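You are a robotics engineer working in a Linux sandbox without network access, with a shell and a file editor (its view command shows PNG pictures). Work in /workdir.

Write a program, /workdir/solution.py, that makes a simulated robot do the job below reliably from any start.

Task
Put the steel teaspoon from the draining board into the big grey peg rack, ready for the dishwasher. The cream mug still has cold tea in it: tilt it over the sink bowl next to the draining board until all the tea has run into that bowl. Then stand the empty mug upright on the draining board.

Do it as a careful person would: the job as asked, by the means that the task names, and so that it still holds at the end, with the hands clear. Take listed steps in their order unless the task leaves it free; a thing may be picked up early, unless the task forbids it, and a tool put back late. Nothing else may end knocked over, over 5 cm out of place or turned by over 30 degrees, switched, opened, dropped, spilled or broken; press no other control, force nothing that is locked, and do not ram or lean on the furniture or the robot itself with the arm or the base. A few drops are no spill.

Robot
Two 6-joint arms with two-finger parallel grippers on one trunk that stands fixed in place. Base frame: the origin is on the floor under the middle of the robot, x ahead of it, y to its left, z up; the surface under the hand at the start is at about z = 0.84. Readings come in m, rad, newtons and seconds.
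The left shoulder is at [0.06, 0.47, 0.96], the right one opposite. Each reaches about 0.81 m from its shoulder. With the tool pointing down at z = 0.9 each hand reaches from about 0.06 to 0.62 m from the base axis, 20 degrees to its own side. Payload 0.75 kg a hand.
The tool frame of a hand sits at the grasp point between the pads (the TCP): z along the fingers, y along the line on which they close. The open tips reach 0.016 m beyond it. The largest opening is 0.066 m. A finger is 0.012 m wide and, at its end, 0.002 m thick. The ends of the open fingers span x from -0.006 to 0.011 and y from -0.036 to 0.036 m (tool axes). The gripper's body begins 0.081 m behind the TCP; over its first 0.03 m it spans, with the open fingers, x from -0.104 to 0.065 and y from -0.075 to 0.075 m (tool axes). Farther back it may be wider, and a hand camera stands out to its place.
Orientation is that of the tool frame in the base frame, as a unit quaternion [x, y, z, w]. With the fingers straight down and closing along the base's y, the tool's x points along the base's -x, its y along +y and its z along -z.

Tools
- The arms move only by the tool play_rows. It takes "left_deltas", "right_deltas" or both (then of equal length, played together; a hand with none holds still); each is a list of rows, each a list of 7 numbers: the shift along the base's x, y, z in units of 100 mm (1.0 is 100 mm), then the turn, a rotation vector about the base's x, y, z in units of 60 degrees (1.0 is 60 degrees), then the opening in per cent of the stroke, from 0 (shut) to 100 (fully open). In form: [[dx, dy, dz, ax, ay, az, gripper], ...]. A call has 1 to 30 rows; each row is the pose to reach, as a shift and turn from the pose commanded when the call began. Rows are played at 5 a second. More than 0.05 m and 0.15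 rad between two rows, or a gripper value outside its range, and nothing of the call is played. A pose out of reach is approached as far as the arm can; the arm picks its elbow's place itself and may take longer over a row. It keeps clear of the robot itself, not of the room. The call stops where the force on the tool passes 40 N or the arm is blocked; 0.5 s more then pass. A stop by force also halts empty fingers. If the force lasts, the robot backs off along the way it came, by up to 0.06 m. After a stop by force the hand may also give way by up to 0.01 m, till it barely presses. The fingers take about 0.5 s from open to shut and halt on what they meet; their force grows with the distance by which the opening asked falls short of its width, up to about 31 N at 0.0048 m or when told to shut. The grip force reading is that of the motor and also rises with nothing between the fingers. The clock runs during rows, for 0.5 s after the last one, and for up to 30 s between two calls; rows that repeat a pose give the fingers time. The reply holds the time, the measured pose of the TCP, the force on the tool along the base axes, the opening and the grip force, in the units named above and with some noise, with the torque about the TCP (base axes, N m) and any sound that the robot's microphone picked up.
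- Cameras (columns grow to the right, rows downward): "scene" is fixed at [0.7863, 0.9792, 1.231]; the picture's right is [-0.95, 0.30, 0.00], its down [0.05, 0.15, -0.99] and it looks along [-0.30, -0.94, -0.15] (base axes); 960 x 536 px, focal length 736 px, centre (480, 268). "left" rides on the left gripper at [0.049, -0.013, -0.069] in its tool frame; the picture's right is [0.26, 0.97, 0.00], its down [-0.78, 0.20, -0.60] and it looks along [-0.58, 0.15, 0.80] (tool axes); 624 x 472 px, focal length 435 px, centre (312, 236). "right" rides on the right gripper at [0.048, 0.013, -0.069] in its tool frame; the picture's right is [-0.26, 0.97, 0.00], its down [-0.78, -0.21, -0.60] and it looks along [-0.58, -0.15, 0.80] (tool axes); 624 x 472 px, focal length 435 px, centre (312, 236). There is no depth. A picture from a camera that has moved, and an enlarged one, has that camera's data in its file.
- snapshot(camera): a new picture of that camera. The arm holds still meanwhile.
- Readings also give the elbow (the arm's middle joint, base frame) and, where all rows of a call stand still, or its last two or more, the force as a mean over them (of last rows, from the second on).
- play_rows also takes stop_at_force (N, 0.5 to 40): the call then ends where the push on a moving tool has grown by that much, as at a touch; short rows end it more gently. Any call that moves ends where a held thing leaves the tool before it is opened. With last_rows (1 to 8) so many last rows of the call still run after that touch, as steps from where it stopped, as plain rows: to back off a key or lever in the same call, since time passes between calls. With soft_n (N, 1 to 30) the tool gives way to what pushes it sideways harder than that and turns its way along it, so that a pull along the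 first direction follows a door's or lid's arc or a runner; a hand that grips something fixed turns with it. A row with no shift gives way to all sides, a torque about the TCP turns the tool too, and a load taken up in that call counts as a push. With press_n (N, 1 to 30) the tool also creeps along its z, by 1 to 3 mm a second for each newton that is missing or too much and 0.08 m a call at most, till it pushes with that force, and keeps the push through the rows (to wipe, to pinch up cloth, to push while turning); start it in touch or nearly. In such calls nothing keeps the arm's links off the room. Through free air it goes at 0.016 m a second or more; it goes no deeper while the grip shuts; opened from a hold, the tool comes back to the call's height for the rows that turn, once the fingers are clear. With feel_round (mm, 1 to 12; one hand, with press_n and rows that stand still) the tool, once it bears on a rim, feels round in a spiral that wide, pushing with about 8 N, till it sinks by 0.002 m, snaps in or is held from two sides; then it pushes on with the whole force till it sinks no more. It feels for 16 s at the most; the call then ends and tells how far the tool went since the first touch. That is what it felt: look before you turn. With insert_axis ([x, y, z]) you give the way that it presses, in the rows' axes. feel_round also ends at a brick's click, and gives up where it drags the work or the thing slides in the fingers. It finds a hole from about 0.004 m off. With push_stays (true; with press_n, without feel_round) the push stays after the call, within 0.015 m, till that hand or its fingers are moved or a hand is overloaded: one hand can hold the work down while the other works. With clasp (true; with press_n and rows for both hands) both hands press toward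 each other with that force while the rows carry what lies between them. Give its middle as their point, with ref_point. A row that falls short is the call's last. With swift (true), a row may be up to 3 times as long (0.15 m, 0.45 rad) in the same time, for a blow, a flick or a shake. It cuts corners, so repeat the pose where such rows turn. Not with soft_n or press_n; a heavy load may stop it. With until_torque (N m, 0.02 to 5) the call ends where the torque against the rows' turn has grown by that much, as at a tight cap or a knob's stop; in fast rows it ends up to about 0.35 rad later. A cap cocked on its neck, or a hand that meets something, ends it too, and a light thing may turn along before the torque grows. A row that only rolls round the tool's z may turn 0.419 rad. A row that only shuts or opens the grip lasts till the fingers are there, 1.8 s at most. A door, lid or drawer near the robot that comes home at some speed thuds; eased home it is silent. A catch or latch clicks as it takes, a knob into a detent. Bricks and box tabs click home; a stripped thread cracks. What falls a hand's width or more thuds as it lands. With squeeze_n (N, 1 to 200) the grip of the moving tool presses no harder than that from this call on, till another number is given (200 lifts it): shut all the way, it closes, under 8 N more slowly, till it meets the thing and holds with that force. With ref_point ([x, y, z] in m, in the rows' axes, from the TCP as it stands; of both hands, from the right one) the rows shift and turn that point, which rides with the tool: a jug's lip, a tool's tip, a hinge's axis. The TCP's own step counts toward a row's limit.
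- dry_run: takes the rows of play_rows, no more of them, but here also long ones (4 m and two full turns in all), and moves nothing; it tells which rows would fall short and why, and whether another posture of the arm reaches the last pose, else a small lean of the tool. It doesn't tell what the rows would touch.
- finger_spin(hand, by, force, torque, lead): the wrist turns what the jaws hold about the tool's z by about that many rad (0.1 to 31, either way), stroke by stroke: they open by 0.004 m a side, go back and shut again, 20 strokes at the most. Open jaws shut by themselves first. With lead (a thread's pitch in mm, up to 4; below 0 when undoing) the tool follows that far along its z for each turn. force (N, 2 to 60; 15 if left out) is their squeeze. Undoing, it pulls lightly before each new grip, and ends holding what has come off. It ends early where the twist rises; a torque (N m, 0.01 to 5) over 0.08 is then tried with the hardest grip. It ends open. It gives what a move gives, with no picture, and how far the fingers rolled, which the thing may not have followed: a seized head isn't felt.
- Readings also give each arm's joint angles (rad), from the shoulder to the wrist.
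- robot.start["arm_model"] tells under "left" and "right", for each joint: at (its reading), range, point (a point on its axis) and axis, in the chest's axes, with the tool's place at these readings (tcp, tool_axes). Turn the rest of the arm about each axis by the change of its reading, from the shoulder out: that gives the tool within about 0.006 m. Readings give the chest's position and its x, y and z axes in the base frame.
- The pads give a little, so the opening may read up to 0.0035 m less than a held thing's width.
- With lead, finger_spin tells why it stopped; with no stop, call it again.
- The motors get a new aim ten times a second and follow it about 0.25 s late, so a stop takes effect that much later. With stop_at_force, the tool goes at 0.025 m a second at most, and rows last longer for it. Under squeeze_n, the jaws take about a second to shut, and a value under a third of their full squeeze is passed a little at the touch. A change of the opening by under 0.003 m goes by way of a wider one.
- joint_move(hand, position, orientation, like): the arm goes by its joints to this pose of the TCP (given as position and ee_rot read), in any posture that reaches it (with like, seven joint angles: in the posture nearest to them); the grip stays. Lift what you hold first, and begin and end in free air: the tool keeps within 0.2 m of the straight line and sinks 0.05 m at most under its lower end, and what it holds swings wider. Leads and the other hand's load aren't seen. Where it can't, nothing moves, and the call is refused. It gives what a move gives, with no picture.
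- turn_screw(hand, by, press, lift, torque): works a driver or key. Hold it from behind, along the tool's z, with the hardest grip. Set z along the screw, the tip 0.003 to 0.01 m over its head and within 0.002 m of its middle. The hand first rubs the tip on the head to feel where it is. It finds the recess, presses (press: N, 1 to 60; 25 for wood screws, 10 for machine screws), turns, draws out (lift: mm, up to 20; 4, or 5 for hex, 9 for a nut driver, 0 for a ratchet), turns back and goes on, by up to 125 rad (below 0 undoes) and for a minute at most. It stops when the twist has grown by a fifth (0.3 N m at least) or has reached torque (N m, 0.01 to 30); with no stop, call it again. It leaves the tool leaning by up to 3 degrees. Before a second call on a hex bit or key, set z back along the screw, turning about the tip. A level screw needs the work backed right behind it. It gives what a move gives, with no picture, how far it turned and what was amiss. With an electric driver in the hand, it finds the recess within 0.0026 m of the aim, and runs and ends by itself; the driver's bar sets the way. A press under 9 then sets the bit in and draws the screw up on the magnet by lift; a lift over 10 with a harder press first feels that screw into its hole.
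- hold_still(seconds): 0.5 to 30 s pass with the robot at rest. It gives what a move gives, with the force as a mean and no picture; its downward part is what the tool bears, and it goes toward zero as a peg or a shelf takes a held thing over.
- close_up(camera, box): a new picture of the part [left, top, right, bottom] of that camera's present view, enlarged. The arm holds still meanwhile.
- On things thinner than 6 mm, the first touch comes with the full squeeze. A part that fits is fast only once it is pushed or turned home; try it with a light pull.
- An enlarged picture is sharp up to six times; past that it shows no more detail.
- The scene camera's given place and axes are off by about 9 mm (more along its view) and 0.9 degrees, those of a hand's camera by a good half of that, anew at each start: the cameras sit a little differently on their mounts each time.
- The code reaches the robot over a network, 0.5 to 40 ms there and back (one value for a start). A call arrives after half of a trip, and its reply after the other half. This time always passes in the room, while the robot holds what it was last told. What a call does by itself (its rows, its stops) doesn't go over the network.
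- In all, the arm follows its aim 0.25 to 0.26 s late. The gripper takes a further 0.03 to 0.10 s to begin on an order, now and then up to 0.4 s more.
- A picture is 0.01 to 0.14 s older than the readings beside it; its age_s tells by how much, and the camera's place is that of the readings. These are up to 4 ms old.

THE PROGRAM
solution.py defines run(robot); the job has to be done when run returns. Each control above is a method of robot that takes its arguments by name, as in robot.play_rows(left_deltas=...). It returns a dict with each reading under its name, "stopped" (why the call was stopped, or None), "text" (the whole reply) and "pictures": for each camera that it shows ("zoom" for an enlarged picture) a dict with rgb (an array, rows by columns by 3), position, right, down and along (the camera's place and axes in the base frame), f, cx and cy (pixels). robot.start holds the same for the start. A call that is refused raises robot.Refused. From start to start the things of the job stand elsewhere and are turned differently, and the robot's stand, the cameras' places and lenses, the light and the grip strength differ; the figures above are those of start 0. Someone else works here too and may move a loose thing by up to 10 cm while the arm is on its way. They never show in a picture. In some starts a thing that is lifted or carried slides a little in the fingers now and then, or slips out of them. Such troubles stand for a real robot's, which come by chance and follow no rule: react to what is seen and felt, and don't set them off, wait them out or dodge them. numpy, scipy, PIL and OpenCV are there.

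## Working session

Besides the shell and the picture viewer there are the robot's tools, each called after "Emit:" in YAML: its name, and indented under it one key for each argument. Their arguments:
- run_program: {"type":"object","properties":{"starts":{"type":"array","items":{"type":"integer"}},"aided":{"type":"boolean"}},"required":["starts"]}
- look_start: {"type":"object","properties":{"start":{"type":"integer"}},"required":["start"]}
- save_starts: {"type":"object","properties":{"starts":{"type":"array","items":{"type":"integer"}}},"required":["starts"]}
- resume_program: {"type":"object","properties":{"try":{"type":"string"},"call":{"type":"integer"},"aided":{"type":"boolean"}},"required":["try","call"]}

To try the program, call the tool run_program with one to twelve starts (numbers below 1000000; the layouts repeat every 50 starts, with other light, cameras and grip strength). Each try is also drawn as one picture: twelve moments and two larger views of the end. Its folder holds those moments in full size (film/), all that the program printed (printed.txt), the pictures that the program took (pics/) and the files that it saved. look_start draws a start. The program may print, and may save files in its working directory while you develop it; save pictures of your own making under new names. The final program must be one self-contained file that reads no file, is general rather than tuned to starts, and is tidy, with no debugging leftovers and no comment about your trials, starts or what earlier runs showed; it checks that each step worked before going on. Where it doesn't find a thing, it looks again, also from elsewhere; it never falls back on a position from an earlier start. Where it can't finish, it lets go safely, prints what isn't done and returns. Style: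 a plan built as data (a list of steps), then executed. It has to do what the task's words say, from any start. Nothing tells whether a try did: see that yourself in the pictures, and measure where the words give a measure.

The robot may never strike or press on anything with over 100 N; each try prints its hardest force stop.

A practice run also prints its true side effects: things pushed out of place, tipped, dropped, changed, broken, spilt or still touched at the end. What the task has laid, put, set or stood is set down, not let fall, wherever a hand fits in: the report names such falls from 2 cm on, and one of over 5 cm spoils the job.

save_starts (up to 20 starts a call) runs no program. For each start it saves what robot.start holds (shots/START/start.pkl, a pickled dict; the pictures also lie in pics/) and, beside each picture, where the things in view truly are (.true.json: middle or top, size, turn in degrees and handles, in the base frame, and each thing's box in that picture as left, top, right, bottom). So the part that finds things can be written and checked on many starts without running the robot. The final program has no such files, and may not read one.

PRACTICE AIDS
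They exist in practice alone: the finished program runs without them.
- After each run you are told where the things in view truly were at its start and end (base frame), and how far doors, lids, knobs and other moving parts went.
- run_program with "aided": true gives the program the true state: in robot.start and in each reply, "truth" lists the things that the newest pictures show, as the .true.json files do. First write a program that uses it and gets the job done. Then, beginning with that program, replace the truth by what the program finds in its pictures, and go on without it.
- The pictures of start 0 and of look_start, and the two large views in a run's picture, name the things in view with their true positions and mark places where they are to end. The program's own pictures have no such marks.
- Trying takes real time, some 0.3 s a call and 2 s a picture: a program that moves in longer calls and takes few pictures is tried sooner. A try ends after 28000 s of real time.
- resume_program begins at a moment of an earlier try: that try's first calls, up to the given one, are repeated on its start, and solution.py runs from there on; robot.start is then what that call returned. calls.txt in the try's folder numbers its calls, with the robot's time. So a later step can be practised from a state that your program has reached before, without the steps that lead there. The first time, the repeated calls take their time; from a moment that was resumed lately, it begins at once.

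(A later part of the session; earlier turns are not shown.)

View /workdir/dev/m72_mugs.png

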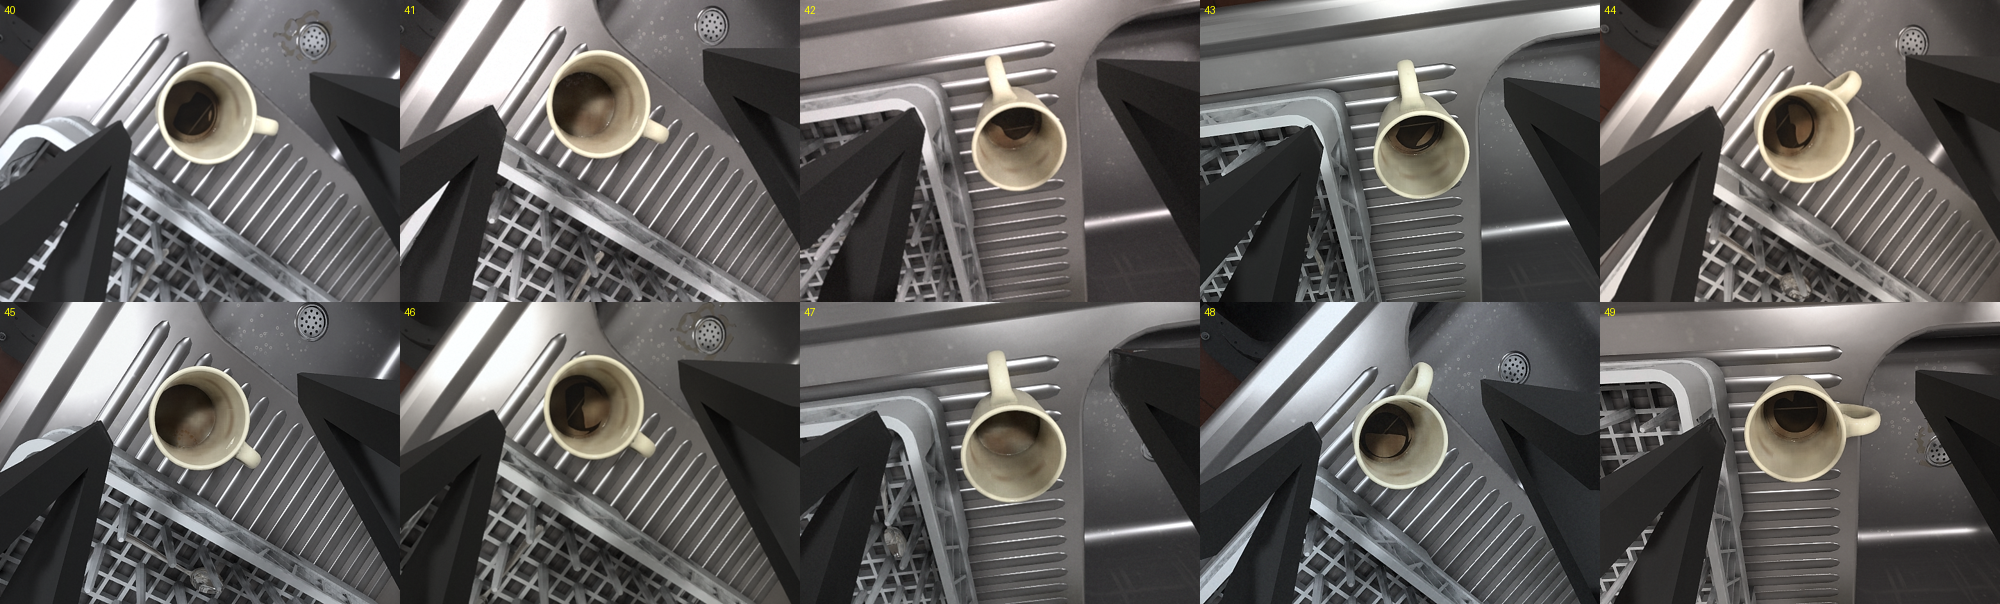

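View /workdir/dev/m72_ends.png

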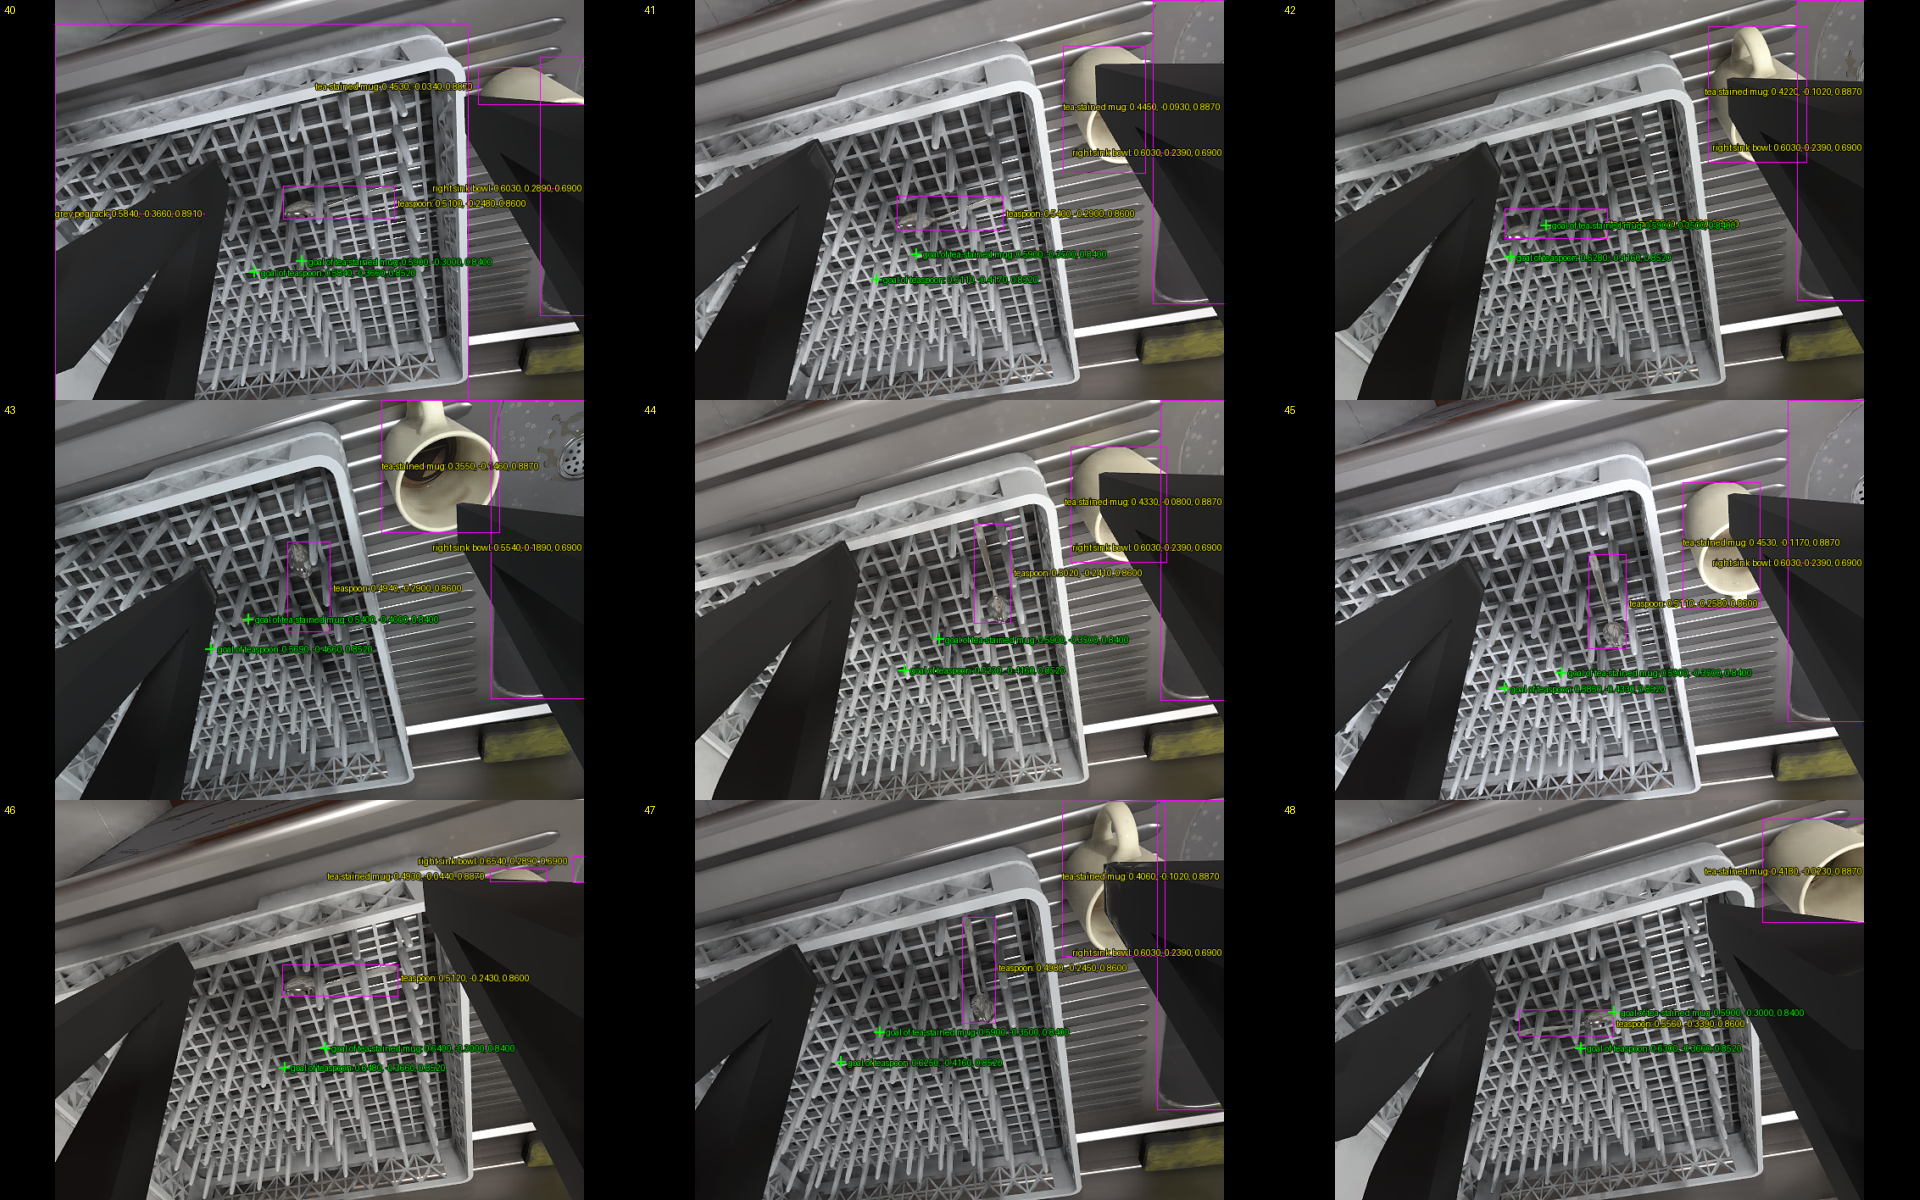

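```bash
cd /workdir; for d in runs/0[4-7]*; do if grep -qE "left the tool|has slid|fingers are empty|Not done" $d/printed.txt 2>/dev/null; then echo "$d: $(grep -E 'left the tool|has slid|fingers are empty|Not done' $d/printed.txt | sed -E 's/; the commanded.*//; s/\(right hand\): the held thing//' | cut -c1-90 | tr '\n' '|')"; fi; done; ls -d runs/0[4-7]* | wc -l
```

```text
runs/040_start89: L0 f 24.2 stopped in row 8  left the tool; end: -21,-8,70 t0 g0.0 z0; |
runs/042_start2: <mug 3,-1,1 n2> g5.4 Could not pick up the spoon: the fingers are empty|
runs/047_start11: Could not pick up the spoon: the fingers are empty|
runs/047_start16: Could not pick up the spoon: the fingers are empty|
runs/047_start24: L25 g6.1 c10.6 L20 g4.9 s4 s5 t506 Not done: pick up the spoon; lay the spoon in the rack;|
runs/048_start24:     raise Slipped("the fingers are empty")|<run_path>.Slipped: the fingers are empty|
runs/049_start21: g5.4 Could not pick up the spoon: the fingers are empty|L25 g7.0 c4.3 L5 g5.0 s5 (true slid -4,-1,1 t4 g3.7) s6 (true slid -4,-3,8 t115 g3.4) (ove|
runs/049_start38: g5.5 Could not pick up the spoon: the fingers are empty|
runs/049_start5: g6.1 Could not pick up the spoon: the fingers are empty|c2.9 L5 g4.2 s3 s4 t266 Not done: pick up the spoon; lay the spoon in the rack; see that t|
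runs/050_start2: t88 g4.5 h125[0,0,123 t9 y1 g4.5] the fingers are empty |
runs/053_start120: g5.5 rel[-5 c17 t19 e-3,0,5] L10 g4.3 c2.6 L5 g5.5 s25 (true slid -1,3,28 t1 g3.8) Could n|
runs/054_start161: Could not pick up the spoon: the fingers are empty|
runs/054_start183: Could not pick up the spoon: the fingers are empty|Could not lay the spoon in the rack: stopped in row 11  left the tool|
runs/058_start183: stopped in row 1  left the tool|
runs/060_start28: 2 tilt 114 the mug has slid in the fingers|
runs/062_start28: <run_path>.Trouble: stopped in row 17  left the tool|
runs/069_start6: the mug has slid in the fingers|
runs/071_start207: Could not pick up the spoon: stopped in row 7  left the tool|
runs/071_start218: Could not pick up the spoon: stopped in row 7  left the tool|Could not pick up the mug: the mug has slid in the fingers|
runs/071_start222: Could not lay the spoon in the rack: stopped in row 8  left the tool|Could not pour the tea into the sink: stopped in row 14  left the tool|Not done: get the mug within easy reach; pick up the mug; pour the tea into the sink; stan|
runs/072_start46: Could not pick up the spoon: stopped in row 7  left the tool|
runs/072_start47: Could not pick up the mug: the mug has slid in the fingers|
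runs/072_start49: Could not pick up the spoon: stopped in row 7  left the tool|Not done: pick up the spoon; lay the spoon in the rack; see that the spoon is in the rack|
141
```

```bash
cd /workdir; cmp solution.py runs/072_start40/solution.py && echo "same as tested"; grep -nE "print\(|open\(|truth|pickle|imwrite|\.save|TODO|debug|trial|start [0-9]" solution.py; head -30 solution.py; awk 'length>120' solution.py | wc -l; python3 -m pyflakes solution.py 2>&1 | head
```

```text
same as tested
1517:            print(f"Could not draw the hand clear: {trouble}")
1555:            print(f"Could not {step.aim}: {trouble}")
1563:    print("Not done: " + "; ".join(step.aim for step in undone) if undone else "Done.")
"""Rack the teaspoon, pour the tea into the sink and stand the mug on the draining board.

The right hand does the job. Its motor readings are a few degrees off, so it first calibrates
itself on the lattice of the peg rack. Everything else is then measured by fitting shapes to
the hand camera's pictures. Poses are 4 x 4 matrices in the calibrated base frame (m, rad).
"""
import collections
import contextlib
import copy
import dataclasses
import functools
import itertools
import operator
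from collections import namedtuple

import cv2
import numpy as np
from scipy.fft import fft2, ifft2, next_fast_len
from scipy.ndimage import gaussian_filter, map_coordinates
from scipy.optimize import least_squares
from scipy.spatial.transform import Rotation

BOARD_Z = 0.84
UP = np.array([0.0, 0.0, 1.0])
rad = np.radians
first = operator.itemgetter(0)


class Trouble(Exception):
    """A step did not work out."""
0
python3.13: No module named pyflakes
```

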